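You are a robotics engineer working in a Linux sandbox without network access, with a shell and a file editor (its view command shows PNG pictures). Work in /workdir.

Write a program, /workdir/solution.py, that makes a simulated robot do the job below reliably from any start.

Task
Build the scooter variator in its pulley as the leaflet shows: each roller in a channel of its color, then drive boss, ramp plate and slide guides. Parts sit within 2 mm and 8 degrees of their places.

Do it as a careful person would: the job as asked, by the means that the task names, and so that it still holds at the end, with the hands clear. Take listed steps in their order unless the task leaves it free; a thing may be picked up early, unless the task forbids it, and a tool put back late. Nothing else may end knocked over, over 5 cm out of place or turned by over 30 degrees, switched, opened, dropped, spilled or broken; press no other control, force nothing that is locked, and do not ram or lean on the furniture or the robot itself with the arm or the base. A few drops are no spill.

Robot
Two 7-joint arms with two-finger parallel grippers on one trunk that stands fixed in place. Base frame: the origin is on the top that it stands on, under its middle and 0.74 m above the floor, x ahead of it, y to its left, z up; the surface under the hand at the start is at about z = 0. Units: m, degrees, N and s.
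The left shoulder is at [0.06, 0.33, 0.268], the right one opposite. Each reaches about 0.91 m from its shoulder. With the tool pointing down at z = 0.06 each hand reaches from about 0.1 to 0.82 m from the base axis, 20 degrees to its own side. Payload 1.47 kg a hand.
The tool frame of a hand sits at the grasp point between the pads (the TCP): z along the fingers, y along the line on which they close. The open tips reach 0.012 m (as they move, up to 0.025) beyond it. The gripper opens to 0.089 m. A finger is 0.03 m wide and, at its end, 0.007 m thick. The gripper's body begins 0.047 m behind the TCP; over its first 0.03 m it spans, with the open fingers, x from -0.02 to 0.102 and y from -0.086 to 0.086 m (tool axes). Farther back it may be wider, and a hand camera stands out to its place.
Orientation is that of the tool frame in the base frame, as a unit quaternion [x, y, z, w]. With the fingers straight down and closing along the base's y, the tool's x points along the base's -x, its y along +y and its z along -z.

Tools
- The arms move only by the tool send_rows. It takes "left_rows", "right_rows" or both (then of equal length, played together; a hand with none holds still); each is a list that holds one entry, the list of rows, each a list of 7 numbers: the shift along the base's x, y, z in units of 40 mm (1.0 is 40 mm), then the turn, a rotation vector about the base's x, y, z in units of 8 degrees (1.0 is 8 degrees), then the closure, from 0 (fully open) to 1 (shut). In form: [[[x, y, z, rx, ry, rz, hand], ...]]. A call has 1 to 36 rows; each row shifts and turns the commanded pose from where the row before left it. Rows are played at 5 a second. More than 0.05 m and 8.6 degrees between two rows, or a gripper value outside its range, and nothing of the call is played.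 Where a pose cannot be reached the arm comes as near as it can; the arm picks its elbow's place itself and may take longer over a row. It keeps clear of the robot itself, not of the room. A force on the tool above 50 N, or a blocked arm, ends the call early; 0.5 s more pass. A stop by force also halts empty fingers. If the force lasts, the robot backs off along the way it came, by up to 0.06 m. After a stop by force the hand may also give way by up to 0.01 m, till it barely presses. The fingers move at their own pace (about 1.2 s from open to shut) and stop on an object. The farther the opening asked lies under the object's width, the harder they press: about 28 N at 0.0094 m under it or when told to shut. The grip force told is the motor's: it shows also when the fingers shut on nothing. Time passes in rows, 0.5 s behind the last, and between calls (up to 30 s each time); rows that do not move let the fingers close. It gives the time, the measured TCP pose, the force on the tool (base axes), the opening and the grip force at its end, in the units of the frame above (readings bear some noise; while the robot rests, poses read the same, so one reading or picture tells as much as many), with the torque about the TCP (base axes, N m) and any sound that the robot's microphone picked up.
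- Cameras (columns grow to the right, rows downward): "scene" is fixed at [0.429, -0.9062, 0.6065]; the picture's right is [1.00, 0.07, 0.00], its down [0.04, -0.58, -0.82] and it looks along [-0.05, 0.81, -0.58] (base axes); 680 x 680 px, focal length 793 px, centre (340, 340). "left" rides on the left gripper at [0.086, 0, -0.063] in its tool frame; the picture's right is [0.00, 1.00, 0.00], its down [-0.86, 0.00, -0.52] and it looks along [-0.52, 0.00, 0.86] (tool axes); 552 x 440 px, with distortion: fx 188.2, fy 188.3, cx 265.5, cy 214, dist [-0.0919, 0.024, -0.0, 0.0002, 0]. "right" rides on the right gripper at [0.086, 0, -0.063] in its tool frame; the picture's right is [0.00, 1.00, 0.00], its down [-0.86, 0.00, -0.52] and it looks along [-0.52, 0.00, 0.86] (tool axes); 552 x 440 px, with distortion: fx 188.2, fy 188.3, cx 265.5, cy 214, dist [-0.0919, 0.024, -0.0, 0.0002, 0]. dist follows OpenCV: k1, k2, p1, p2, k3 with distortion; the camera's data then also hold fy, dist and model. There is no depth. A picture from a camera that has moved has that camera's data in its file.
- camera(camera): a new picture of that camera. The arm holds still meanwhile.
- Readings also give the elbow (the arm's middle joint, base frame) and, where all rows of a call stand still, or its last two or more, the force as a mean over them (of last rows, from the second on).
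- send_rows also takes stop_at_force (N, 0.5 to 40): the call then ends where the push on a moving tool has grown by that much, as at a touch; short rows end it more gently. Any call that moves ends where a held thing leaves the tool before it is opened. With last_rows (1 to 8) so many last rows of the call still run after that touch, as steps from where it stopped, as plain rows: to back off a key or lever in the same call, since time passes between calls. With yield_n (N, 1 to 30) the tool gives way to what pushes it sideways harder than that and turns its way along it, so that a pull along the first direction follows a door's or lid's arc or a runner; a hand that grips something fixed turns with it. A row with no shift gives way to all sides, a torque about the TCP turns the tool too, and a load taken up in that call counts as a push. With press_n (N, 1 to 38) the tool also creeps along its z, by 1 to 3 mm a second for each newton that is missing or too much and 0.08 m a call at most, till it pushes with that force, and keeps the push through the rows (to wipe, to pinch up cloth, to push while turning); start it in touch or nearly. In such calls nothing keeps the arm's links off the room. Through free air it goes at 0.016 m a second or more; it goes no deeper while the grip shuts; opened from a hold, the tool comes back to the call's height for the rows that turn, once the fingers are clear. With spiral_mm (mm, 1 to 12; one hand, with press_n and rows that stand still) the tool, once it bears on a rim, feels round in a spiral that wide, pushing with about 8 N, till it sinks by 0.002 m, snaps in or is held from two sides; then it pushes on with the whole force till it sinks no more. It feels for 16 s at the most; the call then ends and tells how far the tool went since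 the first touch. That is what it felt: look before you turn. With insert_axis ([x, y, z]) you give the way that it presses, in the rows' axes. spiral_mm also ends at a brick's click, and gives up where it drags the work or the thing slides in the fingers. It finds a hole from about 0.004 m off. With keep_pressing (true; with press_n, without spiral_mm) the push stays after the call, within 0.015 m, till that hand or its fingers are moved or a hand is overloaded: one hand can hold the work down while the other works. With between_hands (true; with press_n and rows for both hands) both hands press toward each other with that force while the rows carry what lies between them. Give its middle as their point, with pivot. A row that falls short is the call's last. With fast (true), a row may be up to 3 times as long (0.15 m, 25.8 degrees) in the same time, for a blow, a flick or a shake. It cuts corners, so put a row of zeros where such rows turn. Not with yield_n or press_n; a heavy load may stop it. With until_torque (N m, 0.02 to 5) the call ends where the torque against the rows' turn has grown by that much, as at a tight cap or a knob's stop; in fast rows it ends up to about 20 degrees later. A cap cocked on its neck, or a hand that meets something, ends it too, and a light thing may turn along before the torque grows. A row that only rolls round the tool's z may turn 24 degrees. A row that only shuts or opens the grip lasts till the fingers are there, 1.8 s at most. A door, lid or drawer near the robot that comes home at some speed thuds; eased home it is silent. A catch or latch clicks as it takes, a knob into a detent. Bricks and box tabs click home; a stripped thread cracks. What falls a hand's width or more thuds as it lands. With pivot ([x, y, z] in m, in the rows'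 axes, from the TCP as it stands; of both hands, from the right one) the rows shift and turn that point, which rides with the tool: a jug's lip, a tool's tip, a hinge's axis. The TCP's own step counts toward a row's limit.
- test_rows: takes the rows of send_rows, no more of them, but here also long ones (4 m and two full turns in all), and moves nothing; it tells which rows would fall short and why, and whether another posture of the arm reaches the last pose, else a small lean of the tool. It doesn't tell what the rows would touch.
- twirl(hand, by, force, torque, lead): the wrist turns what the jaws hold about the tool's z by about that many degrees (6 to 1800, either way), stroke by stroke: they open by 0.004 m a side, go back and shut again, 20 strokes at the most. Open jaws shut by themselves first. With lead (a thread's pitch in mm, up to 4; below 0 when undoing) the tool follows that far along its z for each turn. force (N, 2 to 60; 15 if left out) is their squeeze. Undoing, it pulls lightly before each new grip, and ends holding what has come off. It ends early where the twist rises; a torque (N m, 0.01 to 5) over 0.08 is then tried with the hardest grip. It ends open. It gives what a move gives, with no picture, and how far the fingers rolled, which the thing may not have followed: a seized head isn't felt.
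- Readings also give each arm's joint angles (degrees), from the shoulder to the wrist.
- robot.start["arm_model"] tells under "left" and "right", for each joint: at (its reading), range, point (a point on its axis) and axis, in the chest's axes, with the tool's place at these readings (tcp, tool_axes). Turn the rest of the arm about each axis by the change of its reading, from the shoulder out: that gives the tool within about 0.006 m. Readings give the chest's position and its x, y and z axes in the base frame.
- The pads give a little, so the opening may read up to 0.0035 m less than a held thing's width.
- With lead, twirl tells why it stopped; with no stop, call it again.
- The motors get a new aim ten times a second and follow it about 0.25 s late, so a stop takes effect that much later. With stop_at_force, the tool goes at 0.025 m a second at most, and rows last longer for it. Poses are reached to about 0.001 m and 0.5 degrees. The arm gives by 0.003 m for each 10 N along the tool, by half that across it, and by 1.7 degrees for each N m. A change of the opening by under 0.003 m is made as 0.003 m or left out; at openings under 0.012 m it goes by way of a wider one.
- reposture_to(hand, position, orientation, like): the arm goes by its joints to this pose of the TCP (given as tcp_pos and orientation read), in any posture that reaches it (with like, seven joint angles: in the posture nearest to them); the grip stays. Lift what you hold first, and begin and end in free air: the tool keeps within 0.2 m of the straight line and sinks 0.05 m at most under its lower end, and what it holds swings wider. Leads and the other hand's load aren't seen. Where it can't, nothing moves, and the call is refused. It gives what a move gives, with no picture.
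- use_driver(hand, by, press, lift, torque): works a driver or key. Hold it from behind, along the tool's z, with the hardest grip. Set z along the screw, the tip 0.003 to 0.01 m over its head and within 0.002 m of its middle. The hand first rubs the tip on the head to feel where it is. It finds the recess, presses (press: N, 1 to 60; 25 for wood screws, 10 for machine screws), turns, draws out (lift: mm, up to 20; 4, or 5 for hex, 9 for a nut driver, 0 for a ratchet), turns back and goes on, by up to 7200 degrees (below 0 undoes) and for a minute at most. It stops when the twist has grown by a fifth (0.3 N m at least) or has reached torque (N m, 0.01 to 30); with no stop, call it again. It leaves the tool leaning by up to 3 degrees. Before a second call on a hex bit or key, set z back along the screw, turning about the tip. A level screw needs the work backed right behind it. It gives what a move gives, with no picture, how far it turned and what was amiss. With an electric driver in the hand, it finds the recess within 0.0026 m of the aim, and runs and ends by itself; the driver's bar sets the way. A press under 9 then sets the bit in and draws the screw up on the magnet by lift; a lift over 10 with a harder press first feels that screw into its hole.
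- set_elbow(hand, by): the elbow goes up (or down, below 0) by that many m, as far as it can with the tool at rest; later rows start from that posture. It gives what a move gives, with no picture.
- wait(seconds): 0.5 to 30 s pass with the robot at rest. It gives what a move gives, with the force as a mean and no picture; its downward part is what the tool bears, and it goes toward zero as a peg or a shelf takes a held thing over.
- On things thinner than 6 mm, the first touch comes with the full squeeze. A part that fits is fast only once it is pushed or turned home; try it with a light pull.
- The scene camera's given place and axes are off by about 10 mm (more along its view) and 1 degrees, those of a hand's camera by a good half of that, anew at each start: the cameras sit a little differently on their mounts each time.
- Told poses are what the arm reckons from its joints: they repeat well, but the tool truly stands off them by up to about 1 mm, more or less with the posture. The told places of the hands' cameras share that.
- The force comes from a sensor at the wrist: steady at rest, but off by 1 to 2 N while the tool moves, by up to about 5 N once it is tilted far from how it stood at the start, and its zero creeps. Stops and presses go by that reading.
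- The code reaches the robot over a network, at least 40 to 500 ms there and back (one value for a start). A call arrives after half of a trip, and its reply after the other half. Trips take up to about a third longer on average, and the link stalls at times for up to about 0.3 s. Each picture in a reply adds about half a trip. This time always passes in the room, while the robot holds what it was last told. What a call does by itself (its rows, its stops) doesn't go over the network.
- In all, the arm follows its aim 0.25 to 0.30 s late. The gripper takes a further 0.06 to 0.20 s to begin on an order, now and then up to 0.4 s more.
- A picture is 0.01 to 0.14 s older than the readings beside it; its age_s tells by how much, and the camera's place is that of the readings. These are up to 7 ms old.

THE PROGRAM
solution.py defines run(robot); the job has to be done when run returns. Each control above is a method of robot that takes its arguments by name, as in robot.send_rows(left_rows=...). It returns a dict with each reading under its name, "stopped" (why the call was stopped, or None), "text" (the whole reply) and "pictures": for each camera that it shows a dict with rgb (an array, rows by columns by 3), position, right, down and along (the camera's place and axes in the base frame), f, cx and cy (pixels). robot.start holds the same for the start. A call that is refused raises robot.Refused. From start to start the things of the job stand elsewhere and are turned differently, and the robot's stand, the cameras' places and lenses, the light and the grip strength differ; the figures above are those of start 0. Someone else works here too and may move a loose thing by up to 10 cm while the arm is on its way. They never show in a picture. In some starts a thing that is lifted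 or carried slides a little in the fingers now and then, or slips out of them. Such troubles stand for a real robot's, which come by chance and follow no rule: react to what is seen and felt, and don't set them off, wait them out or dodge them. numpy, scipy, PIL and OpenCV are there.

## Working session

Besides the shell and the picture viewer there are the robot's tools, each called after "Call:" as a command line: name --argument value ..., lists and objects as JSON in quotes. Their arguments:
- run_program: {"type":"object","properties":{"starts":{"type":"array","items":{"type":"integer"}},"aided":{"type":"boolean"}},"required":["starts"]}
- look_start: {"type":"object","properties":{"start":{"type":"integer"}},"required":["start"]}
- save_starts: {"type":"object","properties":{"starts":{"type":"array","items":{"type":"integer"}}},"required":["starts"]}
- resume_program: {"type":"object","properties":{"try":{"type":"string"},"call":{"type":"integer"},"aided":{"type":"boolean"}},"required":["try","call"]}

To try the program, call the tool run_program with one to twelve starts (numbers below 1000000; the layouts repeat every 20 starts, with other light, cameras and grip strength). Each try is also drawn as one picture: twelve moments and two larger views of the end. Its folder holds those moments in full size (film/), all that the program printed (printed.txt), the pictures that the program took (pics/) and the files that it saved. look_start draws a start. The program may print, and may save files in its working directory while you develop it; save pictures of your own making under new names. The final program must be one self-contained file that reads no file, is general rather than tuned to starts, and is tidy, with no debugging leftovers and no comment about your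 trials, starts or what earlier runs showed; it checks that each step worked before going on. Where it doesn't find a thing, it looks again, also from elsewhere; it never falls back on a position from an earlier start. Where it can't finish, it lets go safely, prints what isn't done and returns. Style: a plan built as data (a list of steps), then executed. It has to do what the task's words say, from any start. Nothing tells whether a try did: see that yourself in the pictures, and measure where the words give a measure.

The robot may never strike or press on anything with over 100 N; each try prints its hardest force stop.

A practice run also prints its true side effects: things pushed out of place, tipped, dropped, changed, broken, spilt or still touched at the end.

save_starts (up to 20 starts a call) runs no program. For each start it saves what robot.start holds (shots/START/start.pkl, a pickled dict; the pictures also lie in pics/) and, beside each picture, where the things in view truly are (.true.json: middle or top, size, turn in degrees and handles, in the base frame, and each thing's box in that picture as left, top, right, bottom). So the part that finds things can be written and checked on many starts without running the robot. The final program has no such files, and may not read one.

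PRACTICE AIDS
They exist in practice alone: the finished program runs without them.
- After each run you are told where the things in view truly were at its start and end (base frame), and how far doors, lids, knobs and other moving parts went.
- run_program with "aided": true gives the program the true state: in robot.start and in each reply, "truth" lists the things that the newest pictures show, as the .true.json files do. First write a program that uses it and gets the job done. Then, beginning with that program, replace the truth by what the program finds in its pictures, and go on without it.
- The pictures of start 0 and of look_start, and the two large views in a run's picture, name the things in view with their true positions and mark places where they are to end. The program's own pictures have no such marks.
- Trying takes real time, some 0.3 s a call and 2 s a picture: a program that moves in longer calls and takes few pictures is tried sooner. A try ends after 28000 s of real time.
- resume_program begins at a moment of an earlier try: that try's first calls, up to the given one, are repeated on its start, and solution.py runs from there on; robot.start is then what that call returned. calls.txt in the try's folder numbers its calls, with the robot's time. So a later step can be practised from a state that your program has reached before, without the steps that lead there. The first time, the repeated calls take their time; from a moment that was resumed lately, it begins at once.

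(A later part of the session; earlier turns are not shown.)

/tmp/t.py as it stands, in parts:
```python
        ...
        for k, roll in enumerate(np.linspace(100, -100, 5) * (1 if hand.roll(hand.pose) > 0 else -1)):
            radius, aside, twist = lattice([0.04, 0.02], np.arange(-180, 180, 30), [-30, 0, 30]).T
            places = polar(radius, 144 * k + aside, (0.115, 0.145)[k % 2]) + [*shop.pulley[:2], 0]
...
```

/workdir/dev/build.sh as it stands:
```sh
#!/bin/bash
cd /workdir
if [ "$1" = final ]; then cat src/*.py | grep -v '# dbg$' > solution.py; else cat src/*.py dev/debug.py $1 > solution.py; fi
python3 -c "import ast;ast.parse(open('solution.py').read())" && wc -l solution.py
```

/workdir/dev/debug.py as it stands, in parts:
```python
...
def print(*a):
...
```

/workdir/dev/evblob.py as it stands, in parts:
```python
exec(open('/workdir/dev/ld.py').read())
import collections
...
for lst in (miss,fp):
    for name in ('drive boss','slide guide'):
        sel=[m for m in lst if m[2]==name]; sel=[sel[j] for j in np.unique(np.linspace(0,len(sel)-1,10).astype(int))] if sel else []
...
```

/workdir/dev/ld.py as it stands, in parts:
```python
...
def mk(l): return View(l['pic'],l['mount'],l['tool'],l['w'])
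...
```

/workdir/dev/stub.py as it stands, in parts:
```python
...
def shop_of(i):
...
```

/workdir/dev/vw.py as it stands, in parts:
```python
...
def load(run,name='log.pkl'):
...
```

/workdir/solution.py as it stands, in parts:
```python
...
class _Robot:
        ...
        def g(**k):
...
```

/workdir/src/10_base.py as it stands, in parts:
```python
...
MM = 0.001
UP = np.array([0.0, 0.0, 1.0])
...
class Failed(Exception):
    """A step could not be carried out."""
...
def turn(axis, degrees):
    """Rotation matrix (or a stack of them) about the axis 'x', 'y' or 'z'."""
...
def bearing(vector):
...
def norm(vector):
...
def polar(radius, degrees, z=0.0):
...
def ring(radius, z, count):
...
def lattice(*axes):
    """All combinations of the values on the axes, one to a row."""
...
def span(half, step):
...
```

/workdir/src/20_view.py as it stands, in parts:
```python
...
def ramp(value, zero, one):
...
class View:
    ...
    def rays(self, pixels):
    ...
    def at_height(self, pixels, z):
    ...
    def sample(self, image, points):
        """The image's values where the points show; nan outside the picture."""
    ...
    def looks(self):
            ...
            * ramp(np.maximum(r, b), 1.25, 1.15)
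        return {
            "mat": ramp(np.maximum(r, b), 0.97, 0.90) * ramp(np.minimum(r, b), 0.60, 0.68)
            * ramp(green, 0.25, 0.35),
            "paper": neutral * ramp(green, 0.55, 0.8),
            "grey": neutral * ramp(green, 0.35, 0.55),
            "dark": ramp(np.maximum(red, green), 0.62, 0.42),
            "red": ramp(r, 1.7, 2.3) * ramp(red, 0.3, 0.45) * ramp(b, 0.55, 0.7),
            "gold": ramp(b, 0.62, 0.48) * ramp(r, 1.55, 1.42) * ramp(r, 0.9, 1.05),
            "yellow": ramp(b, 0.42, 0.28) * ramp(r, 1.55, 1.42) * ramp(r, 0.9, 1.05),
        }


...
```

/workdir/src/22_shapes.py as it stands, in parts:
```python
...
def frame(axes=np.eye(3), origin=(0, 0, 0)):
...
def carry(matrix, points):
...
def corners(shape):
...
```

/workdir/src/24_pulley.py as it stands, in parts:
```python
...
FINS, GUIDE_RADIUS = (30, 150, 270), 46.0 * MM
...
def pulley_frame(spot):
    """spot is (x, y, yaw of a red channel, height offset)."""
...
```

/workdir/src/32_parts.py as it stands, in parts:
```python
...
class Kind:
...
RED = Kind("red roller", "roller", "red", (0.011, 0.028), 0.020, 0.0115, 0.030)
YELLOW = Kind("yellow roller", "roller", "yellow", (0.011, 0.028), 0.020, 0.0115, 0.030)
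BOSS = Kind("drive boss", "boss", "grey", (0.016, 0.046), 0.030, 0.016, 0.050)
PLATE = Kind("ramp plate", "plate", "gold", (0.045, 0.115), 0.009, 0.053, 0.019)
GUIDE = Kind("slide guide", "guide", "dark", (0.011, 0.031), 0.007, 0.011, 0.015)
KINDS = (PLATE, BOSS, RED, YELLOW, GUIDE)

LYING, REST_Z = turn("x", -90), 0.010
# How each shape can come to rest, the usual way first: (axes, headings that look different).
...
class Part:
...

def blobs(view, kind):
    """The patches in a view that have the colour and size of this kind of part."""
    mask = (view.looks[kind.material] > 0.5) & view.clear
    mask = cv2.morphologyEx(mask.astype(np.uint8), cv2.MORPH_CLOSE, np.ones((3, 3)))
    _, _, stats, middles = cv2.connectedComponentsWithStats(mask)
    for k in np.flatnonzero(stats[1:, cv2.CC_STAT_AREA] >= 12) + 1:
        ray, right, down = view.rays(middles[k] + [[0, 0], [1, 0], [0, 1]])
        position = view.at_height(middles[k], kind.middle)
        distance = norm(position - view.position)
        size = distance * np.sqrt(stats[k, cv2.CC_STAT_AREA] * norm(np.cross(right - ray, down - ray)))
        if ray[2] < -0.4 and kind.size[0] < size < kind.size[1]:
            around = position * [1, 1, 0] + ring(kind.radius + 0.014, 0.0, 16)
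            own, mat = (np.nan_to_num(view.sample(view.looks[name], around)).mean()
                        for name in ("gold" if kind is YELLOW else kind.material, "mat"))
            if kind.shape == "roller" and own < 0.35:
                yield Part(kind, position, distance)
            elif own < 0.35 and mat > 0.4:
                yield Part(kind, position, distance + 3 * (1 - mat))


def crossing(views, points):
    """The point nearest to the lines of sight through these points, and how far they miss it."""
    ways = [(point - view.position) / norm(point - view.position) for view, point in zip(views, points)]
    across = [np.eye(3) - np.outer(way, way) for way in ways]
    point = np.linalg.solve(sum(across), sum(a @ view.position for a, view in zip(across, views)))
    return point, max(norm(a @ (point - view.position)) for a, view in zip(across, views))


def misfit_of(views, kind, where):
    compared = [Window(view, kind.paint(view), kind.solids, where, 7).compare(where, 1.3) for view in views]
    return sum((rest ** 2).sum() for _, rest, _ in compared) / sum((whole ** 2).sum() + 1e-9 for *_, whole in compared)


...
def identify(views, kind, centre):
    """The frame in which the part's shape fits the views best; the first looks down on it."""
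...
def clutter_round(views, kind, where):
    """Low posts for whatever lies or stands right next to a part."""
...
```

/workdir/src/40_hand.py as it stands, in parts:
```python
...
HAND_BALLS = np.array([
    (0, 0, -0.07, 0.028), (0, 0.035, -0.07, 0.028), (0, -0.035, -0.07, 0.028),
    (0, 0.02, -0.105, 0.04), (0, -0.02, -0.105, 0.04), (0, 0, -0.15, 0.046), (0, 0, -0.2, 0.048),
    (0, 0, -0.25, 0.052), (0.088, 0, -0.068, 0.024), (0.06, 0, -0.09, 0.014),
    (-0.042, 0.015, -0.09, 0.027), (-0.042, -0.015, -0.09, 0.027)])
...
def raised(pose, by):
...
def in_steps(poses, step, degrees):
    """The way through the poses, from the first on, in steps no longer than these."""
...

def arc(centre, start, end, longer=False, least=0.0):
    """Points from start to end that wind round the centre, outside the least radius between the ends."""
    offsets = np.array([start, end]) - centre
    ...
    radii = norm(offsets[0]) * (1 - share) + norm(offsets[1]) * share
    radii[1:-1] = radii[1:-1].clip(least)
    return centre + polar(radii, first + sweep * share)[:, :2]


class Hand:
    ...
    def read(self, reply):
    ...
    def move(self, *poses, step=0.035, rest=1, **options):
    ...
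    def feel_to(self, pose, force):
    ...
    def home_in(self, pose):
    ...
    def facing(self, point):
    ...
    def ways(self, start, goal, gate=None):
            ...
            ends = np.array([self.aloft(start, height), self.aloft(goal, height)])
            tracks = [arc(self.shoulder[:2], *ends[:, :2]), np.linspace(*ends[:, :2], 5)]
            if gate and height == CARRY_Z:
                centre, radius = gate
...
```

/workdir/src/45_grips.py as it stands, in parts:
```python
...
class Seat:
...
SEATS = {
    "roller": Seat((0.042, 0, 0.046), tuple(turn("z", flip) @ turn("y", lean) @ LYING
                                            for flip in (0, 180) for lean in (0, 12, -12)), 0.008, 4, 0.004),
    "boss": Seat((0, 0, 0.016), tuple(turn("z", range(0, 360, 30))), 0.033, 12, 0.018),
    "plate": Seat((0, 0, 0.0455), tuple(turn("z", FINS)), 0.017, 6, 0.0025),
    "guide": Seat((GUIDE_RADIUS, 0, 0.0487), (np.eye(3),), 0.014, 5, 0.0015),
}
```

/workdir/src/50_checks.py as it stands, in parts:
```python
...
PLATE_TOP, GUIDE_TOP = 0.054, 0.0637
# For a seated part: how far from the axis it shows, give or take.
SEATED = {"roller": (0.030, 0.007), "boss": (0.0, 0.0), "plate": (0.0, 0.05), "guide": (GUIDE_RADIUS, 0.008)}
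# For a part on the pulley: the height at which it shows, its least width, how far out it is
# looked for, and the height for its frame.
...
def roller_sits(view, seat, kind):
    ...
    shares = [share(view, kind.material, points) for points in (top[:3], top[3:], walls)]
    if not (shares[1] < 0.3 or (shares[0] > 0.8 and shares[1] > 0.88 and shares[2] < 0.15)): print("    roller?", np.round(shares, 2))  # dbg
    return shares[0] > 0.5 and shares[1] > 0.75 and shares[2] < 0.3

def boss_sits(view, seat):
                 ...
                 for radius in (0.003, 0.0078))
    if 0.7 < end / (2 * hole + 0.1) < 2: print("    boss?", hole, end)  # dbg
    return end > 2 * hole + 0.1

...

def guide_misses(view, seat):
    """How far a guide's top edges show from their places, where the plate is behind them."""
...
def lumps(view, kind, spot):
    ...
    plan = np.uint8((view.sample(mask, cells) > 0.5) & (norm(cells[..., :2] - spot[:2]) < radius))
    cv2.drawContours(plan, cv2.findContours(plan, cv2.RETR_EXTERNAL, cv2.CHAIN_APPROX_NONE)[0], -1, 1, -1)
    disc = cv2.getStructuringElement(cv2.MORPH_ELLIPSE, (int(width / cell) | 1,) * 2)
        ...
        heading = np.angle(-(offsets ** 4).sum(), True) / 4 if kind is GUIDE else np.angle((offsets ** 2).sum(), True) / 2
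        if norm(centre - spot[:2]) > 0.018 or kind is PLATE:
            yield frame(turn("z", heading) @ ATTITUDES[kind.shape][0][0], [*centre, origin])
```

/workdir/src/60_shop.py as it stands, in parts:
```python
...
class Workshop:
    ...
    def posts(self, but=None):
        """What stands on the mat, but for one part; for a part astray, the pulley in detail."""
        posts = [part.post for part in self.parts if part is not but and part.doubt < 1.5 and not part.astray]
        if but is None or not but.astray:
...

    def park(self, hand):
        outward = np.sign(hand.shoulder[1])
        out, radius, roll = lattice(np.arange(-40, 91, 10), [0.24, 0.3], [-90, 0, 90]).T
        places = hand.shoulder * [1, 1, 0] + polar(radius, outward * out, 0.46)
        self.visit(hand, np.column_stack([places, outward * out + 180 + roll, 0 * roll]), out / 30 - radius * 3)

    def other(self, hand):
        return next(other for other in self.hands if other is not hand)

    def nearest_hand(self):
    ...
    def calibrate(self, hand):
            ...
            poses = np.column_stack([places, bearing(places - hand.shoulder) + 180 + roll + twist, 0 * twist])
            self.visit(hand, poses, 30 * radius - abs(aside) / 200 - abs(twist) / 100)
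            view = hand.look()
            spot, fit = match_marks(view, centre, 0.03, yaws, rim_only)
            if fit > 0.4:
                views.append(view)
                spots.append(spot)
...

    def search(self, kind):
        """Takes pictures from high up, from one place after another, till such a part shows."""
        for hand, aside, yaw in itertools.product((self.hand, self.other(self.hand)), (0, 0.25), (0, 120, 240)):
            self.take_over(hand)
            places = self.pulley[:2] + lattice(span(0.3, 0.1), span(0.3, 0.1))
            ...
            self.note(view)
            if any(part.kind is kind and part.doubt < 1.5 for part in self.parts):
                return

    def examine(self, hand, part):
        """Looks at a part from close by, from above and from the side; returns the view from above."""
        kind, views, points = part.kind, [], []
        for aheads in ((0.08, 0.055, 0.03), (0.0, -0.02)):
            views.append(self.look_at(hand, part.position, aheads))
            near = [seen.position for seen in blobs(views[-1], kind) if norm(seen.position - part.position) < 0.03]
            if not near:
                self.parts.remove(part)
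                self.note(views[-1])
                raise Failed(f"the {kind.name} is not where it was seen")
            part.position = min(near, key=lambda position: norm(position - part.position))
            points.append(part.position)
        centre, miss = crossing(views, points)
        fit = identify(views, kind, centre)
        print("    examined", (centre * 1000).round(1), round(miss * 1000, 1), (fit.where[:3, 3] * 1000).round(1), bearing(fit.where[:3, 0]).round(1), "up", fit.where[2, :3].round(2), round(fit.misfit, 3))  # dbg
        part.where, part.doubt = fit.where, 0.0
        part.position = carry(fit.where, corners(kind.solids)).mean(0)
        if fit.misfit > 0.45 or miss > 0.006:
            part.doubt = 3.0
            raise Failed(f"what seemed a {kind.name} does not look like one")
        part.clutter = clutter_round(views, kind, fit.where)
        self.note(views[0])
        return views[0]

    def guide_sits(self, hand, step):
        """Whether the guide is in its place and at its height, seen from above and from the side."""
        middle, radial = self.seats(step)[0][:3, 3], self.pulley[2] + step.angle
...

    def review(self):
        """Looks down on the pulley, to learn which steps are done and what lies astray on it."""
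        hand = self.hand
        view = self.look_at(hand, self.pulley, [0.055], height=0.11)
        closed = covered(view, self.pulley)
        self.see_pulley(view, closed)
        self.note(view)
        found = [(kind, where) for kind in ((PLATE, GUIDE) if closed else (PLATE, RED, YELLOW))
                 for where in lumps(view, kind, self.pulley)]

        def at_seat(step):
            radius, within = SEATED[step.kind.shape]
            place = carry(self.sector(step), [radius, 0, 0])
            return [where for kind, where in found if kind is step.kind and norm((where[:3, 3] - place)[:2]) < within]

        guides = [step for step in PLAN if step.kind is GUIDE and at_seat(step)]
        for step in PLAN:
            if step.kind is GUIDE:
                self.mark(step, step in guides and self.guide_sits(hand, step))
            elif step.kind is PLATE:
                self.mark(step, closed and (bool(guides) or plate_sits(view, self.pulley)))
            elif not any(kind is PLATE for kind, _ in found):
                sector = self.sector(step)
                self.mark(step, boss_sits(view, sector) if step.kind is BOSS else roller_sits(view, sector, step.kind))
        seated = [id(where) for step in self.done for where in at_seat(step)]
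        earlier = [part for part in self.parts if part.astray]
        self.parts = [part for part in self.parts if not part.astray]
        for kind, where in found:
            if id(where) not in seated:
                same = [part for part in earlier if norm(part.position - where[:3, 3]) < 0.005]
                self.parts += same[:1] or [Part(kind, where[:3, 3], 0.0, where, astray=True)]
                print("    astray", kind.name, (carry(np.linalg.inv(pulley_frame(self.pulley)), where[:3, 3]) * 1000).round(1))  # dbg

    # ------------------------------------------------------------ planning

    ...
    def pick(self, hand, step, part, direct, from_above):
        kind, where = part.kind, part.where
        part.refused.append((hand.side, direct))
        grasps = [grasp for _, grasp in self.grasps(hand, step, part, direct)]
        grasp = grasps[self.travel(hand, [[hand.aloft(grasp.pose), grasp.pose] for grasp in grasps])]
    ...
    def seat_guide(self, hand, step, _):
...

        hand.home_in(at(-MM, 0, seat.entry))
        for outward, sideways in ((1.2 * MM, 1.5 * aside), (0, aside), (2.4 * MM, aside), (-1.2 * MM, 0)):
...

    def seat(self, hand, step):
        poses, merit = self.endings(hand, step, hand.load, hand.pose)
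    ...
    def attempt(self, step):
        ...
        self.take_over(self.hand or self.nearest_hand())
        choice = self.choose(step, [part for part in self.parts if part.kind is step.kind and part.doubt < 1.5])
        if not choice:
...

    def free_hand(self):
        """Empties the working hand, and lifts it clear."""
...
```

View /tmp/a.png

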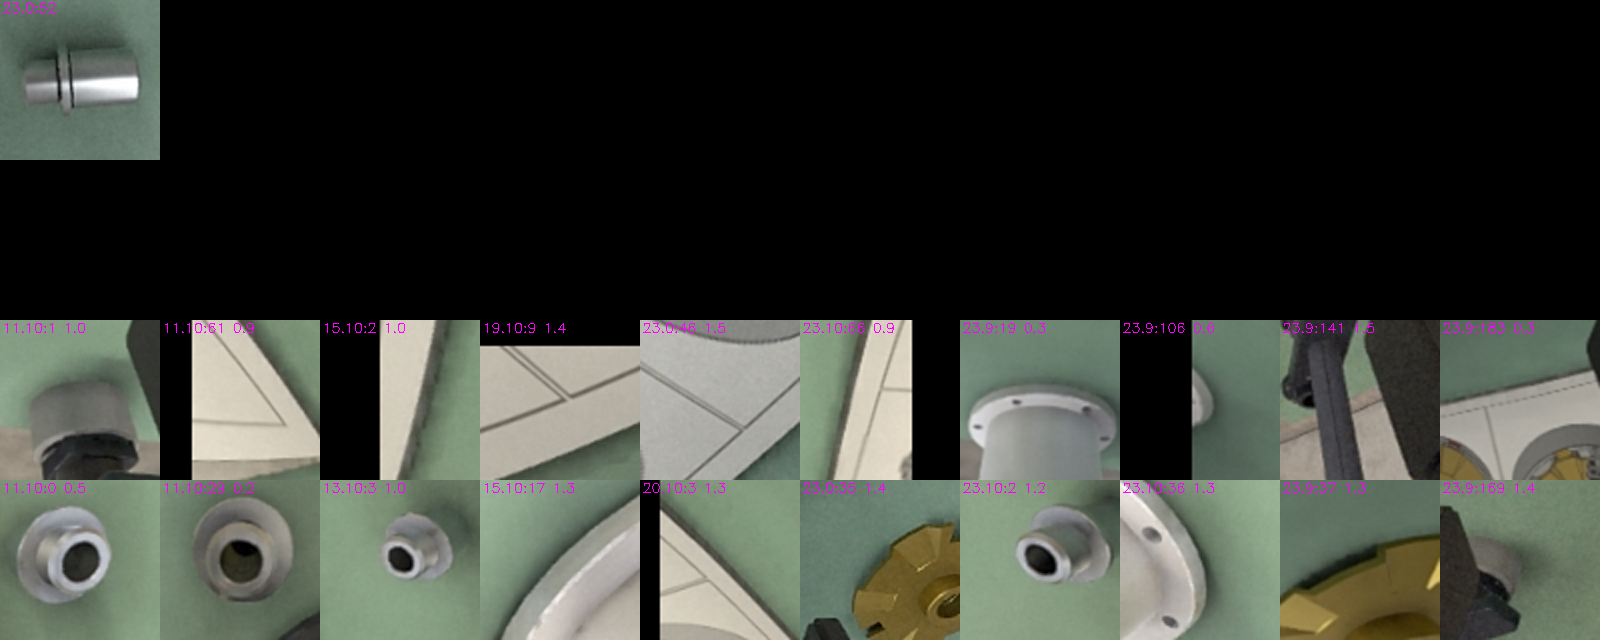

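```bash
cd /workdir && cat > dev/sub.py <<'E'
def sub(path, a, b, n=1):
    path='/workdir/src/'+path
    s=open(path).read(); assert a in s, (path,a); open(path,'w').write(s.replace(a,b,n))
def between(path, a, b, new):
    path='/workdir/src/'+path
    s=open(path).read(); i=s.index(a); j=s.index(b,i) if b else len(s); open(path,'w').write(s[:i]+new+s[j:])
E
python3 - <<'E'
exec(open('/workdir/dev/sub.py').read())
between('32_parts.py','def blobs(','def crossing(','''def blobs(view, kind):
    """The patches in a view that have the colour and size of this kind of part.

    But for the rollers on their rest, a patch is doubtful unless it stands alone on the mat."""
    looks, square = view.looks, np.ones((3, 3))
    things = cv2.morphologyEx(np.uint8((looks["mat"] < 0.5) | ~view.clear), cv2.MORPH_CLOSE, square)
    _, thing_at, thing_stats, _ = cv2.connectedComponentsWithStats(things)
    mask = cv2.morphologyEx(np.uint8((looks[kind.material] > 0.5) & view.clear), cv2.MORPH_CLOSE, square)
    _, labels, stats, middles = cv2.connectedComponentsWithStats(mask)
    for k in np.flatnonzero(stats[1:, cv2.CC_STAT_AREA] >= 12) + 1:
        left, top, width, height, area = stats[k]
        ray, right, down = view.rays(middles[k] + [[0, 0], [1, 0], [0, 1]])
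        position = view.at_height(middles[k], kind.middle)
        distance = norm(position - view.position)
        size = distance * np.sqrt(area * norm(np.cross(right - ray, down - ray)))
        if ray[2] > -0.4 or not kind.size[0] < size < kind.size[1] or (kind is BOSS and looks["grey"][labels == k].mean() < 0.1):
            continue
        around = position * [1, 1, 0] + ring(kind.radius + 0.016, 0.0, 16)
        own, mat = (np.nan_to_num(view.sample(looks[name], around)).mean()
                    for name in ("gold" if kind is YELLOW else kind.material, "mat"))
        whole = min(left, top, view.size[0] - left - width) > 0
        alone = whole and area > 0.6 * thing_stats[thing_at[labels == k].max(), cv2.CC_STAT_AREA]
        if kind.shape == "roller" and own < 0.35:
            yield Part(kind, position, distance + 0.3 * (not whole))
        elif own < 0.4 and mat > 0.4:
            yield Part(kind, position, distance + (1 - mat) + DOUBTFUL * (not alone))


''')
sub('32_parts.py','BOSS = Kind("drive boss", "boss", "grey", (0.016, 0.046), 0.030,','BOSS = Kind("drive boss", "boss", "steel", (0.022, 0.048), 0.025,')
sub('32_parts.py','KINDS = (PLATE, BOSS, RED, YELLOW, GUIDE)\n','KINDS = (PLATE, BOSS, RED, YELLOW, GUIDE)\nDOUBTFUL = 1.5\n')
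sub('20_view.py','''        return {
            "mat": ramp(np.maximum(r, b), 0.97, 0.90) * ramp(np.minimum(r, b), 0.60, 0.68)
            * ramp(green, 0.25, 0.35),
''','''        mat = ramp(np.maximum(r, b), 0.97, 0.90) * ramp(np.minimum(r, b), 0.60, 0.68) * ramp(green, 0.25, 0.35)
        return {
            "mat": mat,
            "steel": (1 - mat) * ramp(r - b, 0.45, 0.3),
''')
sub('32_parts.py','''    return sum((rest ** 2).sum() for _, rest, _ in compared) / sum((whole ** 2).sum() + 1e-9 for *_, whole in compared)
''','''    rest, whole = (sum((result[k] ** 2 + 1e-4).sum() + 1e-9 for result in compared) for k in (1, 2))
    return rest / whole
''')
# ways: a tucked track
sub('40_hand.py','def arc(centre, start, end, longer=False, least=0.0):\n    """Points from start to end that wind round the centre, outside the least radius between the ends."""',
 'def arc(centre, start, end, longer=False, least=0.0, most=np.inf):\n    """Points from start to end that wind round the centre, within these radii between the ends."""')
sub('40_hand.py','.clip(least)','.clip(least, most)')
sub('40_hand.py','''            tracks = [arc(self.shoulder[:2], *ends[:, :2]), np.linspace(*ends[:, :2], 5)]
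''','''            tracks = [arc(self.shoulder[:2], *ends[:, :2]), np.linspace(*ends[:, :2], 5),
                      arc(self.shoulder[:2], *ends[:, :2], most=0.28)]
''')
sub('45_grips.py','Seat((0.042, 0, 0.046)','Seat((0.038, 0, 0.045)')
sub('45_grips.py','0.008, 4, 0.004)','0.008, 4, 0.005)')
sub('50_checks.py','shares[1] > 0.75 and','shares[1] > 0.58 and')
sub('50_checks.py','''if not (shares[1] < 0.3 or (shares[0] > 0.8 and shares[1] > 0.88 and shares[2] < 0.15))''','''if not (shares[0] < 0.2 or (shares[0] > 0.8 and shares[1] > 0.7 and shares[2] < 0.15))''')
sub('50_checks.py','if 0.7 < end / (2 * hole + 0.1) < 2','if 0.7 < end / (2 * hole + 0.35) < 1.5')
sub('50_checks.py','return end > 2 * hole + 0.1','return end > 2 * hole + 0.35')
sub('50_checks.py','def guide_misses(view, seat):','''def notch_taken(view, seat):
    """Whether something dark lies over the plate on both sides of this notch."""
    return all(share(view, "dark", carry(seat, lattice(GUIDE_RADIUS + span(0.004, 0.002), [y], [0.06]))) > 0.35
               for y in (-0.0068, 0.0068))


def guide_misses(view, seat):''')
sub('50_checks.py','''    cv2.drawContours(plan,''','''    plan = cv2.morphologyEx(plan, cv2.MORPH_CLOSE, np.ones((9, 9) if kind is GUIDE else (1, 1)))
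    cv2.drawContours(plan,''')
E
python3 dev/evblob.py "range(10,24)"; cat > /tmp/t2.py <<'E'
exec(open('/workdir/dev/ld.py').read())
for run in ('23.10','23.9','20','21'):
  for i,l in enumerate(load(run)):
    if (l['tag']=='review' and l['done']>=7) or (run in ('20','21') and i==0):
        v=mk(l); f=list(lumps(v,GUIDE,l['pulley'])); F=pulley_frame(l['pulley'])
        sh=[[round(float(share(v, "dark", carry(F@frame(turn('z',a)), lattice(GUIDE_RADIUS + span(0.004, 0.002), [y], [0.06])))),2) for y in (-.0068,.0068)] for a in FINS]
        print(run,i,sh,[(carry(np.linalg.inv(F),w[:3,3])*1000).round(0).tolist()[:2] for w in f], sum(t['name']=='slide guide' and t['centre'][2]>.04 for t in l['truth']))
E
python3 /tmp/t2.py; python3 /tmp/t.py | grep -E -- "-----|0\b.*\+0|PARK"
```

```text
{'drive boss': [54, 45, 0], 'slide guide': [218, 218, 2]}
23.10 52 [[0.18, 0.31], [0.28, 0.37], [0.15, 0.09]] [] 0
23.10 60 [[0.0, 0.0], [0.0, 0.0], [0.57, 0.0]] [[-3.0, -53.0]] 0
23.10 65 [[0.99, 0.62], [0.7, 0.0], [0.0, 0.0]] [[41.0, 21.0]] 1
23.10 72 [[1.0, 1.0], [0.65, 0.49], [0.02, 0.0]] [[-39.0, 22.0], [38.0, 22.0]] 2
23.10 80 [[0.97, 0.89], [1.0, 1.0], [0.0, 0.0]] [[-36.0, 20.0], [39.0, 21.0]] 2
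23.10 89 [[1.0, 1.0], [1.0, 1.0], [0.98, 1.0]] [[-39.0, 22.0], [1.0, -46.0], [37.0, 21.0], [53.0, -4.0]] 3
23.9 57 [[0.0, 0.0], [0.0, 0.15], [0.0, 0.0]] [] 0
23.9 72 [[1.0, 1.0], [0.06, 0.03], [0.0, 0.0]] [[34.0, 21.0]] 1
23.9 81 [[0.47, 1.0], [1.0, 1.0], [0.0, 0.0]] [[-41.0, 20.0], [33.0, 23.0]] 2
23.9 90 [[0.66, 0.98], [1.0, 1.0], [0.83, 0.46]] [[-53.0, -7.0], [-39.0, 21.0], [-2.0, -49.0], [38.0, 22.0]] 3
20 0 [[1.0, 0.87], [0.99, 0.9], [1.0, 1.0]] [[-38.0, 21.0], [42.0, 20.0], [52.0, 0.0]] 3
21 0 [[1.0, 1.0], [0.0, 0.94], [0.0, 0.0]] [[-38.0, 20.0], [39.0, 23.0], [53.0, 1.0]] 3
0 [ 0.357 -0.209] 0.49 r[ 0.4 -0.4  0.3]+++++ l[0.06 0.57 0.46]----- r[ 0.06 -0.57  0.46]+++++
```

View /tmp/a.png

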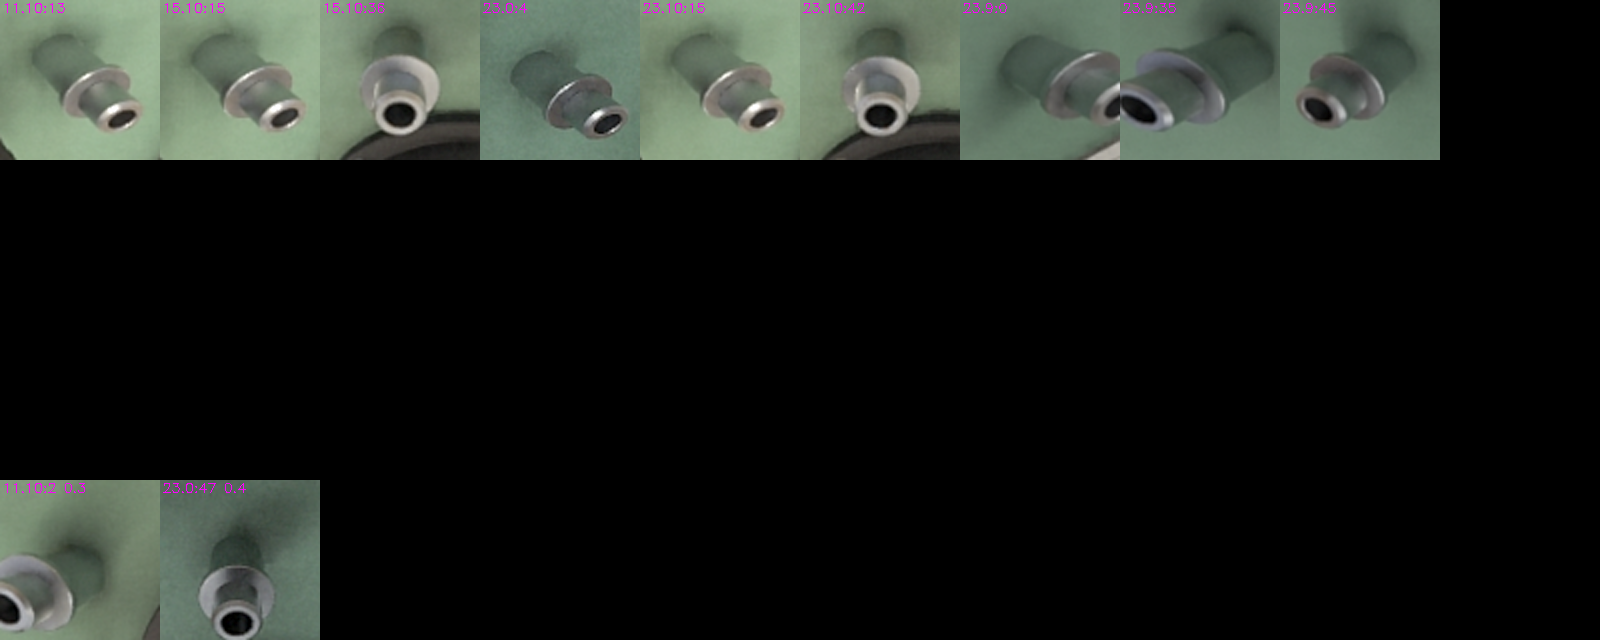

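```bash
cd /workdir && python3 - <<'E'
exec(open('/workdir/dev/sub.py').read())
sub('32_parts.py','(0.022, 0.048), 0.025,','(0.018, 0.048), 0.033,')
sub('20_view.py','''        return {
            "mat": mat,''','''        gold = ramp(b, 0.62, 0.48) * ramp(r, 1.55, 1.42) * ramp(r, 0.9, 1.05)
        return {
            "mat": mat,
            "gold": gold,''')
sub('20_view.py','''            "gold": ramp(b, 0.62, 0.48) * ramp(r, 1.55, 1.42) * ramp(r, 0.9, 1.05),\n''','')
sub('20_view.py','''"dark": ramp(np.maximum(red, green), 0.62, 0.42),''','''"dark": ramp(np.maximum(red, green), 0.62, 0.42) * (1 - gold),''')
E
python3 dev/evblob.py "range(10,24)"; sed -i 's/round(float(share(v, "dark", \(.*\))),2) for y/round(float(share(v, "dark", \1)),2) for y/' /tmp/t2.py; python3 /tmp/t2.py; sed 's/"dark"/"gold"/' /tmp/t2.py > /tmp/t3.py; python3 /tmp/t3.py | cut -c1-70
cat > /tmp/t4.py <<'E'
exec(open('/workdir/dev/stub.py').read())
shop=shop_of(0); hand=shop.hands[0]; shop.park(hand)
goal=np.r_[shop.pulley[:2]+[-.02,.03],0.115,hand.facing(shop.pulley),0]
for way in hand.ways(hand.pose,goal):
    poses=np.vstack([way[0], in_steps(way, 0.02, 10)]); g=shop.gaps(poses,hand.balls()); s=hand.slack(poses)
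    print(g[0].round(3),g.min().round(3),poses[g.argmin()].round(2),s.min().round(2),poses[s.argmin()].round(2))
E
python3 /tmp/t4.py
```

```text
{'drive boss': [54, 49, 0], 'slide guide': [218, 218, 2]}
23.10 52 [[0.18, 0.31], [0.28, 0.37], [0.15, 0.09]] [] 0
23.10 60 [[0.0, 0.0], [0.0, 0.0], [0.36, 0.0]] [[-2.0, -53.0]] 0
23.10 65 [[0.99, 0.58], [0.7, 0.0], [0.0, 0.0]] [[40.0, 22.0]] 1
23.10 72 [[1.0, 1.0], [0.65, 0.49], [0.01, 0.0]] [[-40.0, 22.0], [39.0, 23.0]] 2
23.10 80 [[0.97, 0.89], [1.0, 1.0], [0.0, 0.0]] [[-39.0, 23.0], [40.0, 22.0]] 2
23.10 89 [[1.0, 1.0], [1.0, 1.0], [0.98, 1.0]] [[-41.0, 23.0], [1.0, -46.0], [39.0, 23.0], [53.0, -4.0]] 3
23.9 57 [[0.0, 0.0], [0.0, 0.15], [0.0, 0.0]] [] 0
23.9 72 [[1.0, 1.0], [0.06, 0.03], [0.0, 0.0]] [[39.0, 22.0]] 1
23.9 81 [[0.46, 1.0], [1.0, 1.0], [0.0, 0.0]] [[-41.0, 22.0], [38.0, 24.0]] 2
23.9 90 [[0.66, 0.98], [1.0, 1.0], [0.83, 0.46]] [[-39.0, 22.0], [-1.0, -49.0], [39.0, 22.0]] 3
20 0 [[1.0, 0.87], [0.99, 0.9], [1.0, 1.0]] [[-40.0, 22.0], [43.0, 21.0], [53.0, 0.0]] 3
21 0 [[1.0, 1.0], [0.0, 0.94], [0.0, 0.0]] [[-39.0, 20.0], [39.0, 24.0], [53.0, 1.0]] 3
23.10 52 [[0.0, 0.0], [0.0, 0.0], [0.0, 0.0]] [] 0
23.10 60 [[0.39, 0.4], [0.8, 0.47], [0.22, 0.85]] [[-2.0, -53.0]] 0
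23.10 65 [[0.0, 0.05], [0.0, 0.6], [0.6, 0.55]] [[40.0, 22.0]] 1
23.10 72 [[0.0, 0.0], [0.0, 0.0], [0.16, 0.61]] [[-40.0, 22.0], [39.0,
23.10 80 [[0.0, 0.0], [0.0, 0.0], [1.0, 0.42]] [[-39.0, 23.0], [40.0, 
23.10 89 [[0.0, 0.0], [0.0, 0.0], [0.0, 0.0]] [[-41.0, 23.0], [1.0, -4
23.9 57 [[0.51, 0.6], [0.8, 0.0], [0.92, 0.8]] [] 0
23.9 72 [[0.0, 0.0], [0.8, 0.12], [0.91, 0.8]] [[39.0, 22.0]] 1
23.9 81 [[0.02, 0.0], [0.0, 0.0], [0.73, 0.6]] [[-41.0, 22.0], [38.0, 
23.9 90 [[0.0, 0.0], [0.0, 0.0], [0.0, 0.0]] [[-39.0, 22.0], [-1.0, -4
20 0 [[0.0, 0.0], [0.0, 0.0], [0.0, 0.0]] [[-40.0, 22.0], [43.0, 21.0]
21 0 [[0.0, 0.0], [0.4, 0.0], [0.81, 0.0]] [[-39.0, 20.0], [39.0, 24.0
  first look [  0.624  -0.005 -44.4  ] 2.84 [ 0.358 -0.204  0.   ] 3.72
0.002 -0.173 [  0.41   0.49   0.34 264.89   0.  ] 1.0 [  0.06   0.57   0.46 360.     0.  ]
0.002 -0.008 [  0.16   0.3    0.33 237.65   0.  ] -0.91 [  0.14   0.37   0.37 275.43   0.  ]
0.002 -0.088 [  0.21   0.56   0.4  312.9    0.  ] 1.0 [  0.06   0.57   0.46 360.     0.  ]
0.002 -0.173 [  0.41   0.49   0.36 264.89   0.  ] 1.0 [  0.06   0.57   0.46 360.     0.  ]
0.002 0.002 [  0.06   0.57   0.46 360.     0.  ] -0.91 [  0.14   0.37   0.38 275.43   0.  ]
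0.002 -0.088 [  0.21   0.56   0.41 312.9    0.  ] 1.0 [  0.06   0.57   0.46 360.     0.  ]
0.002 -0.173 [  0.41   0.49   0.41 264.89   0.  ] 1.0 [  0.06   0.57   0.46 360.     0.  ]
0.002 0.002 [  0.06   0.57   0.46 360.     0.  ] -0.91 [  0.14   0.37   0.42 275.43   0.  ]
0.002 -0.088 [  0.21   0.56   0.43 312.9    0.  ] 1.0 [  0.06   0.57   0.46 360.     0.  ]
```

```bash
cd /workdir && python3 - <<'E'
exec(open('/workdir/dev/sub.py').read())
between('50_checks.py','def notch_taken(','def guide_misses(','''def notch_taken(view, seat):
    """Whether something hides the plate on both sides of this notch."""
    return share(view, "gold", carry(seat, lattice(GUIDE_RADIUS + span(0.004, 0.002), [-0.007, 0.007], [PLATE_TOP]))) < 0.25


''')
sub('50_checks.py','if norm(centre - spot[:2]) > 0.018 or kind is PLATE:','if 0.018 < norm(centre - spot[:2]) < radius - 0.005 or kind is PLATE:')
between('50_checks.py','# For a seated part','# For a part on','''SEATED_RADIUS = {"roller": 0.030, "guide": GUIDE_RADIUS}
''')
between('60_shop.py','    def park(','    def other(','''    def park(self, hand):
        """Folds the arm up and swings it outward, as far as the room lets it."""
        out, roll = lattice(np.arange(-40, 91, 10), [0, -90, 90]).T
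        headings = np.sign(hand.shoulder[1]) * out
        poses = np.column_stack([hand.shoulder * [1, 1, 0] + polar(0.25, headings, 0.46), headings + 180 + roll, 0 * roll])
        free = np.cumprod(self.gaps(poses[::3], HAND_BALLS) > 0.005).repeat(3)
        self.visit(hand, poses, out / 30 * np.where(free, 1, -1) + 5 * free)

''')
between('60_shop.py','    def review(','    # ------------------------------------------------------------ planning','''    def review(self):
        """Looks down on the pulley, to learn which steps are done and what lies astray on it."""
        view = self.look_at(self.hand, self.pulley, [0.055], height=0.11)
        closed = covered(view, self.pulley)
        self.see_pulley(view, closed)
        self.note(view)
        plates = list(lumps(view, PLATE, self.pulley))
        taken = [step for step in PLAN if step.kind is GUIDE and closed and notch_taken(view, self.sector(step))]
        for step in PLAN:
            if step.kind is GUIDE:
                self.mark(step, step in taken and self.guide_sits(self.hand, step))
            elif step.kind is PLATE:
                self.mark(step, closed and ((taken and step in self.done) or plate_sits(view, self.pulley)))
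            elif not plates:
                sector = self.sector(step)
                self.mark(step, boss_sits(view, sector) if step.kind is BOSS else roller_sits(view, sector, step.kind))

        strays = [(GUIDE, frame(origin=0.003 * UP) @ self.seats(step)[0]) for step in taken if step not in self.done]
        if plates and Step(PLATE) not in self.done:
            strays = [(PLATE, plates[0])]
        for kind in (GUIDE,) if Step(PLATE) in self.done else () if plates else (RED, YELLOW):
            seated = [carry(self.sector(step), [SEATED_RADIUS[kind.shape], 0, 0])
                      for step in [*self.done, *taken] if step.kind is kind]
            strays += [(kind, where) for where in lumps(view, kind, self.pulley)
                       if all(norm((where[:3, 3] - place)[:2]) > 0.009 for place in seated)]
        earlier = [part for part in self.parts if part.astray]
        self.parts = [part for part in self.parts if not part.astray]
        for kind, where in strays:
            same = [part for part in earlier if norm(part.position - where[:3, 3]) < 0.005]
            self.parts += same[:1] or [Part(kind, where[:3, 3], 0.0, where, astray=True)]
            print("    astray", kind.name, (carry(np.linalg.inv(pulley_frame(self.pulley)), where[:3, 3]) * 1000).round(1))  # dbg

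''')
between('60_shop.py','    def examine(','    def guide_sits(','''    def examine(self, hand, part):
        """Looks at a part from close by, from above and from the side; returns the view from above."""
        kind, views, points = part.kind, [], []
        for aheads in ((0.08, 0.055, 0.03), (0.0, -0.02)):
            views.append(self.look_at(hand, part.position, aheads))
            near = [seen.position for seen in blobs(views[-1], kind) if norm(seen.position - part.position) < 0.035]
            if near or not points:
                part.position = min(near, key=lambda position: norm(position - part.position), default=part.position)
            if not near and not points:
                part.where, part.doubt = None, part.doubt + 2 * DOUBTFUL
                self.note(views[0])
                raise Failed(f"the {kind.name} is not where it was seen")
            points.append(part.position)
        centre, miss = crossing(views, points)
        fit = identify(views, kind, centre if miss < 0.004 else points[0])
        print("    examined", (centre * 1000).round(1), round(miss * 1000, 1), (fit.where[:3, 3] * 1000).round(1), bearing(fit.where[:3, 0]).round(1), "up", fit.where[2, :3].round(2), round(fit.misfit, 3))  # dbg
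        if fit.misfit > 0.45:
            part.where, part.doubt = None, part.doubt + 2 * DOUBTFUL
            raise Failed(f"what seemed a {kind.name} does not look like one")
        part.where, part.doubt = fit.where, 0.0
        part.position = carry(fit.where, corners(kind.solids)).mean(0)
        part.clutter = clutter_round(views, kind, fit.where)
        self.note(views[0])
        return views[0]

''')
sub('60_shop.py','''            if near or not points:
                part.position = min(near, key=lambda position: norm(position - part.position), default=part.position)
''','''            part.position = min(near, key=lambda position: norm(position - part.position), default=part.position)
''')
between('60_shop.py','        choice = self.choose(step, [part for part in self.parts if part.kind is step.kind and part.doubt < 1.5])','    def free_hand(','''        choice = self.choose(step, self.promising(step.kind))
        if not choice:
            self.search(step.kind)
            choice = self.choose(step, [part for part in self.parts if part.kind is step.kind])
        if not choice:
            raise Failed(f"no {step.kind.name} is in reach")
        part, hand, direct = choice
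        part.refused.append((hand.side, direct))
        self.take_over(hand)
        if part.astray:
            self.pick(hand, step, part, False, None)
            self.set_down(hand)
            return self.review()
        from_above = self.examine(hand, part)
        part.refused.pop()
        choice = self.choose(step, [part])
        if not choice:
            part.refused.append((hand.side, direct))
            raise Failed(f"the {step.kind.name} cannot be grasped")
        if choice[1] is hand:
            part.refused.append((hand.side, choice[2]))
            self.pick(hand, step, part, choice[2], from_above)
            self.seat(hand, step) if choice[2] else self.set_down(hand)

''')
sub('60_shop.py','''        part.refused.append((hand.side, direct))
        grasps = [grasp''','''        grasps = [grasp''')
sub('60_shop.py','''            if any(part.kind is kind and part.doubt < 1.5 for part in self.parts):
                return
''','''            if len(self.promising(kind)) > known:
                return
''')
sub('60_shop.py','''        for hand, aside, yaw in itertools.product((self.hand, self.other(self.hand)), (0, 0.25), (0, 120, 240)):
''','''        known = len(self.promising(kind))
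        for hand, aside, yaw in itertools.product((self.hand, self.other(self.hand)), (0, 0.25), (0, 120, 240)):
''')
sub('60_shop.py','''    def search(self, kind):''','''    def promising(self, kind):
        return [part for part in self.parts if part.kind is kind and part.doubt < DOUBTFUL and len(part.refused) < 4]

    def search(self, kind):''')
sub('60_shop.py','part.doubt < 1.5 and not part.astray','part.doubt < DOUBTFUL and not part.astray')
sub('60_shop.py','''            radius, aside, twist = lattice([0.04, 0.02],''','''            radius, aside, twist = lattice([0.04, 0.02],''')
sub('60_shop.py','''            self.visit(hand, poses, 30 * radius - abs(aside) / 200 - abs(twist) / 100)
''','''            try:
                self.visit(hand, poses, 30 * radius - abs(aside) / 200 - abs(twist) / 100)
            except NoWay:
                continue
''')
between('60_shop.py','        hand.home_in(at(-MM, 0, seat.entry))','    def seat(self','''        def offset():
            return carry(np.linalg.inv(place) @ hand.tool, hand.load.where[:3, 3])

        hand.home_in(at(-1.5 * MM, 0, seat.entry))
        for inward, sideways in ((0.4 * MM, aside), (MM, 1.5 * aside), (0.4 * MM, aside - MM), (0.4 * MM, aside + MM)):
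            blocked = hand.feel_to(at(-1.5 * MM, sideways / 2, 8 * MM), seat.force) and offset()[2] > 10 * MM
            print("      on fin", blocked, (offset() * 1000).round(1), (hand.force @ place[:3, :3]).round(1))  # dbg
            if not blocked:
                hand.feel_to(at(3 * MM, sideways, 7.5 * MM), 2.5)
                outward = offset()[0] - inward
                print("      against", (offset() * 1000).round(1), (hand.force @ place[:3, :3]).round(1))  # dbg
                blocked = hand.feel_to(at(outward, sideways, 3.5 * MM), seat.force)
                print("      foot in", blocked, (offset() * 1000).round(1), (hand.force @ place[:3, :3]).round(1))  # dbg
                if not blocked:
                    hand.feel_to(at(outward - 0.5 * MM, 0, 0), seat.force)
                    print("      home", (offset() * 1000).round(1), (hand.force @ place[:3, :3]).round(1))  # dbg
                    if offset()[2] < seat.leeway:
                        return True
            print("      slide True, again")  # dbg
            hand.move(raised(hand.pose, seat.entry - offset()[2]), at(-1.5 * MM, 0, seat.entry), step=0.004, rest=2)
        return False

''')
sub('45_grips.py','0.014, 5, 0.0015)','0.014, 5, 0.0025)')
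E
python3 /tmp/t.py | cut -c1-150; dev/build.sh;  sed -i 's/^        sh=.*/        sh=[round(float(share(v, "gold", carry(F@frame(turn("z",a)), lattice(GUIDE_RADIUS + span(0.004, 0.002), [-.007,.007], [0.054])))),2) for a in FINS]/' /tmp/t2.py; python3 /tmp/t2.py
```

```text
0 [ 0.357 -0.209] 0.49 r[ 0.4 -0.4  0.3]+++++ l[0.31 0.33 0.46]+++++ r[ 0.06 -0.58  0.46]+++++
1 [0.255 0.15 ] 0.48 l[0.38 0.51 0.31]+++++ r[ 0.06 -0.58  0.46]+++++ l[0.06 0.58 0.46]+++++
2 [0.305 0.15 ] 0.54 l[0.07 0.73 0.36]+++++ r[ 0.06 -0.58  0.46]+++++ l[0.06 0.58 0.46]+++++
3 [0.255 0.15 ] 0.54 l[0.37 0.5  0.33]+++++ r[ 0.06 -0.58  0.46]+++++ l[0.06 0.58 0.46]+++++
4 [0.255 0.15 ] 0.48 l[0.35 0.38 0.34]+++++ r[ 0.06 -0.58  0.46]+++++ l[0.06 0.58 0.46]+++++
5 [ 0.357 -0.209] 0.5 r[ 0.39 -0.51  0.3 ]+++++ l[0.31 0.33 0.46]+++++ r[ 0.06 -0.58  0.46]+++++
6 [0.205 0.1  ] 0.48 l[0.32 0.43 0.37]+++++ r[ 0.06 -0.58  0.46]+++++ l[0.06 0.58 0.46]+++++
7 [0.357 0.209] 0.48 l[0.4  0.5  0.28]+++++ r[ 0.31 -0.33  0.46]+++++ l[0.06 0.58 0.46]+++++
8 [0.357 0.279] 0.49 l[0.41 0.51 0.3 ]+++++ r[ 0.31 -0.29  0.46]+++++ l[0.06 0.58 0.46]+++++
9 [0.357 0.209] 0.49 l[0.38 0.52 0.3 ]+++++ r[ 0.31 -0.33  0.46]+++++ l[0.06 0.58 0.46]+++++
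10 [0.305 0.15 ] 0.48 l[0.4  0.5  0.28]+++++ r[ 0.06 -0.58  0.46]+++++ l[0.06 0.58 0.46]+++++
11 [0.205 0.15 ] 0.49 l[0.19 0.71 0.33]+++++ r[ 0.06 -0.58  0.46]+++++ l[0.06 0.58 0.46]+++++
12 [0.255 0.1  ] 0.49 l[0.42 0.48 0.27]+++++ r[ 0.06 -0.58  0.46]+++++ l[0.06 0.58 0.46]+++++
13 [ 0.357 -0.279] 0.48 r[ 0.33 -0.47  0.36]+++++ l[0.31 0.29 0.46]+++++ r[ 0.06 -0.58  0.46]+++++
14 [0.255 0.1  ] 0.48 l[0.37 0.53 0.3 ]+++++ r[ 0.06 -0.58  0.46]+++++ l[0.06 0.58 0.46]+++++
15 [0.255 0.15 ] 0.49 l[0.41 0.35 0.26]+++++ r[ 0.06 -0.58  0.46]+++++ l[0.06 0.58 0.46]+++++
16 [ 0.357 -0.279] 0.48 r[ 0.34 -0.51  0.36]+++++ l[0.31 0.29 0.46]+++++ r[ 0.06 -0.58  0.46]+++++
17 [0.205 0.1  ] 0.49 l[0.33 0.32 0.35]+++++ r[ 0.06 -0.58  0.46]+++++ l[0.06 0.58 0.46]+++++
18 [0.205 0.1  ] 0.48 l[0.37 0.51 0.36]+++++ r[ 0.06 -0.58  0.46]+++++ l[0.06 0.58 0.46]+++++
19 [0.357 0.209] 0.47 l[0.42 0.48 0.3 ]+++++ r[ 0.31 -0.33  0.46]+++++ l[0.06 0.58 0.46]+++++
1814 solution.py
23.10 52 [0.0, 0.0, 0.0] [] 0
23.10 60 [0.85, 1.0, 0.65] [] 0
23.10 65 [0.0, 0.6, 0.82] [[40.0, 22.0]] 1
23.10 72 [0.0, 0.0, 0.83] [[-40.0, 22.0], [39.0, 23.0]] 2
23.10 80 [0.0, 0.01, 0.92] [[-39.0, 23.0], [40.0, 22.0]] 2
23.10 89 [0.0, 0.17, 0.0] [[-41.0, 23.0], [1.0, -46.0], [39.0, 23.0]] 3
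23.9 57 [0.94, 0.95, 1.0] [] 0
23.9 72 [0.03, 0.96, 0.86] [[39.0, 22.0]] 1
23.9 81 [0.1, 0.0, 0.97] [[-41.0, 22.0], [38.0, 24.0]] 2
23.9 90 [0.04, 0.0, 0.0] [[-39.0, 22.0], [-1.0, -49.0], [39.0, 22.0]] 3
20 0 [0.02, 0.0, 0.03] [[-40.0, 22.0], [43.0, 21.0]] 3
21 0 [0.0, 0.22, 0.41] [[-39.0, 20.0], [39.0, 24.0]] 3
```

```bash
cd /workdir && sed -i 's/\[PLATE_TOP\]))) < 0.25/[PLATE_TOP]))) < 0.4/' src/50_checks.py && dev/build.sh
```

```text
1814 solution.py
```

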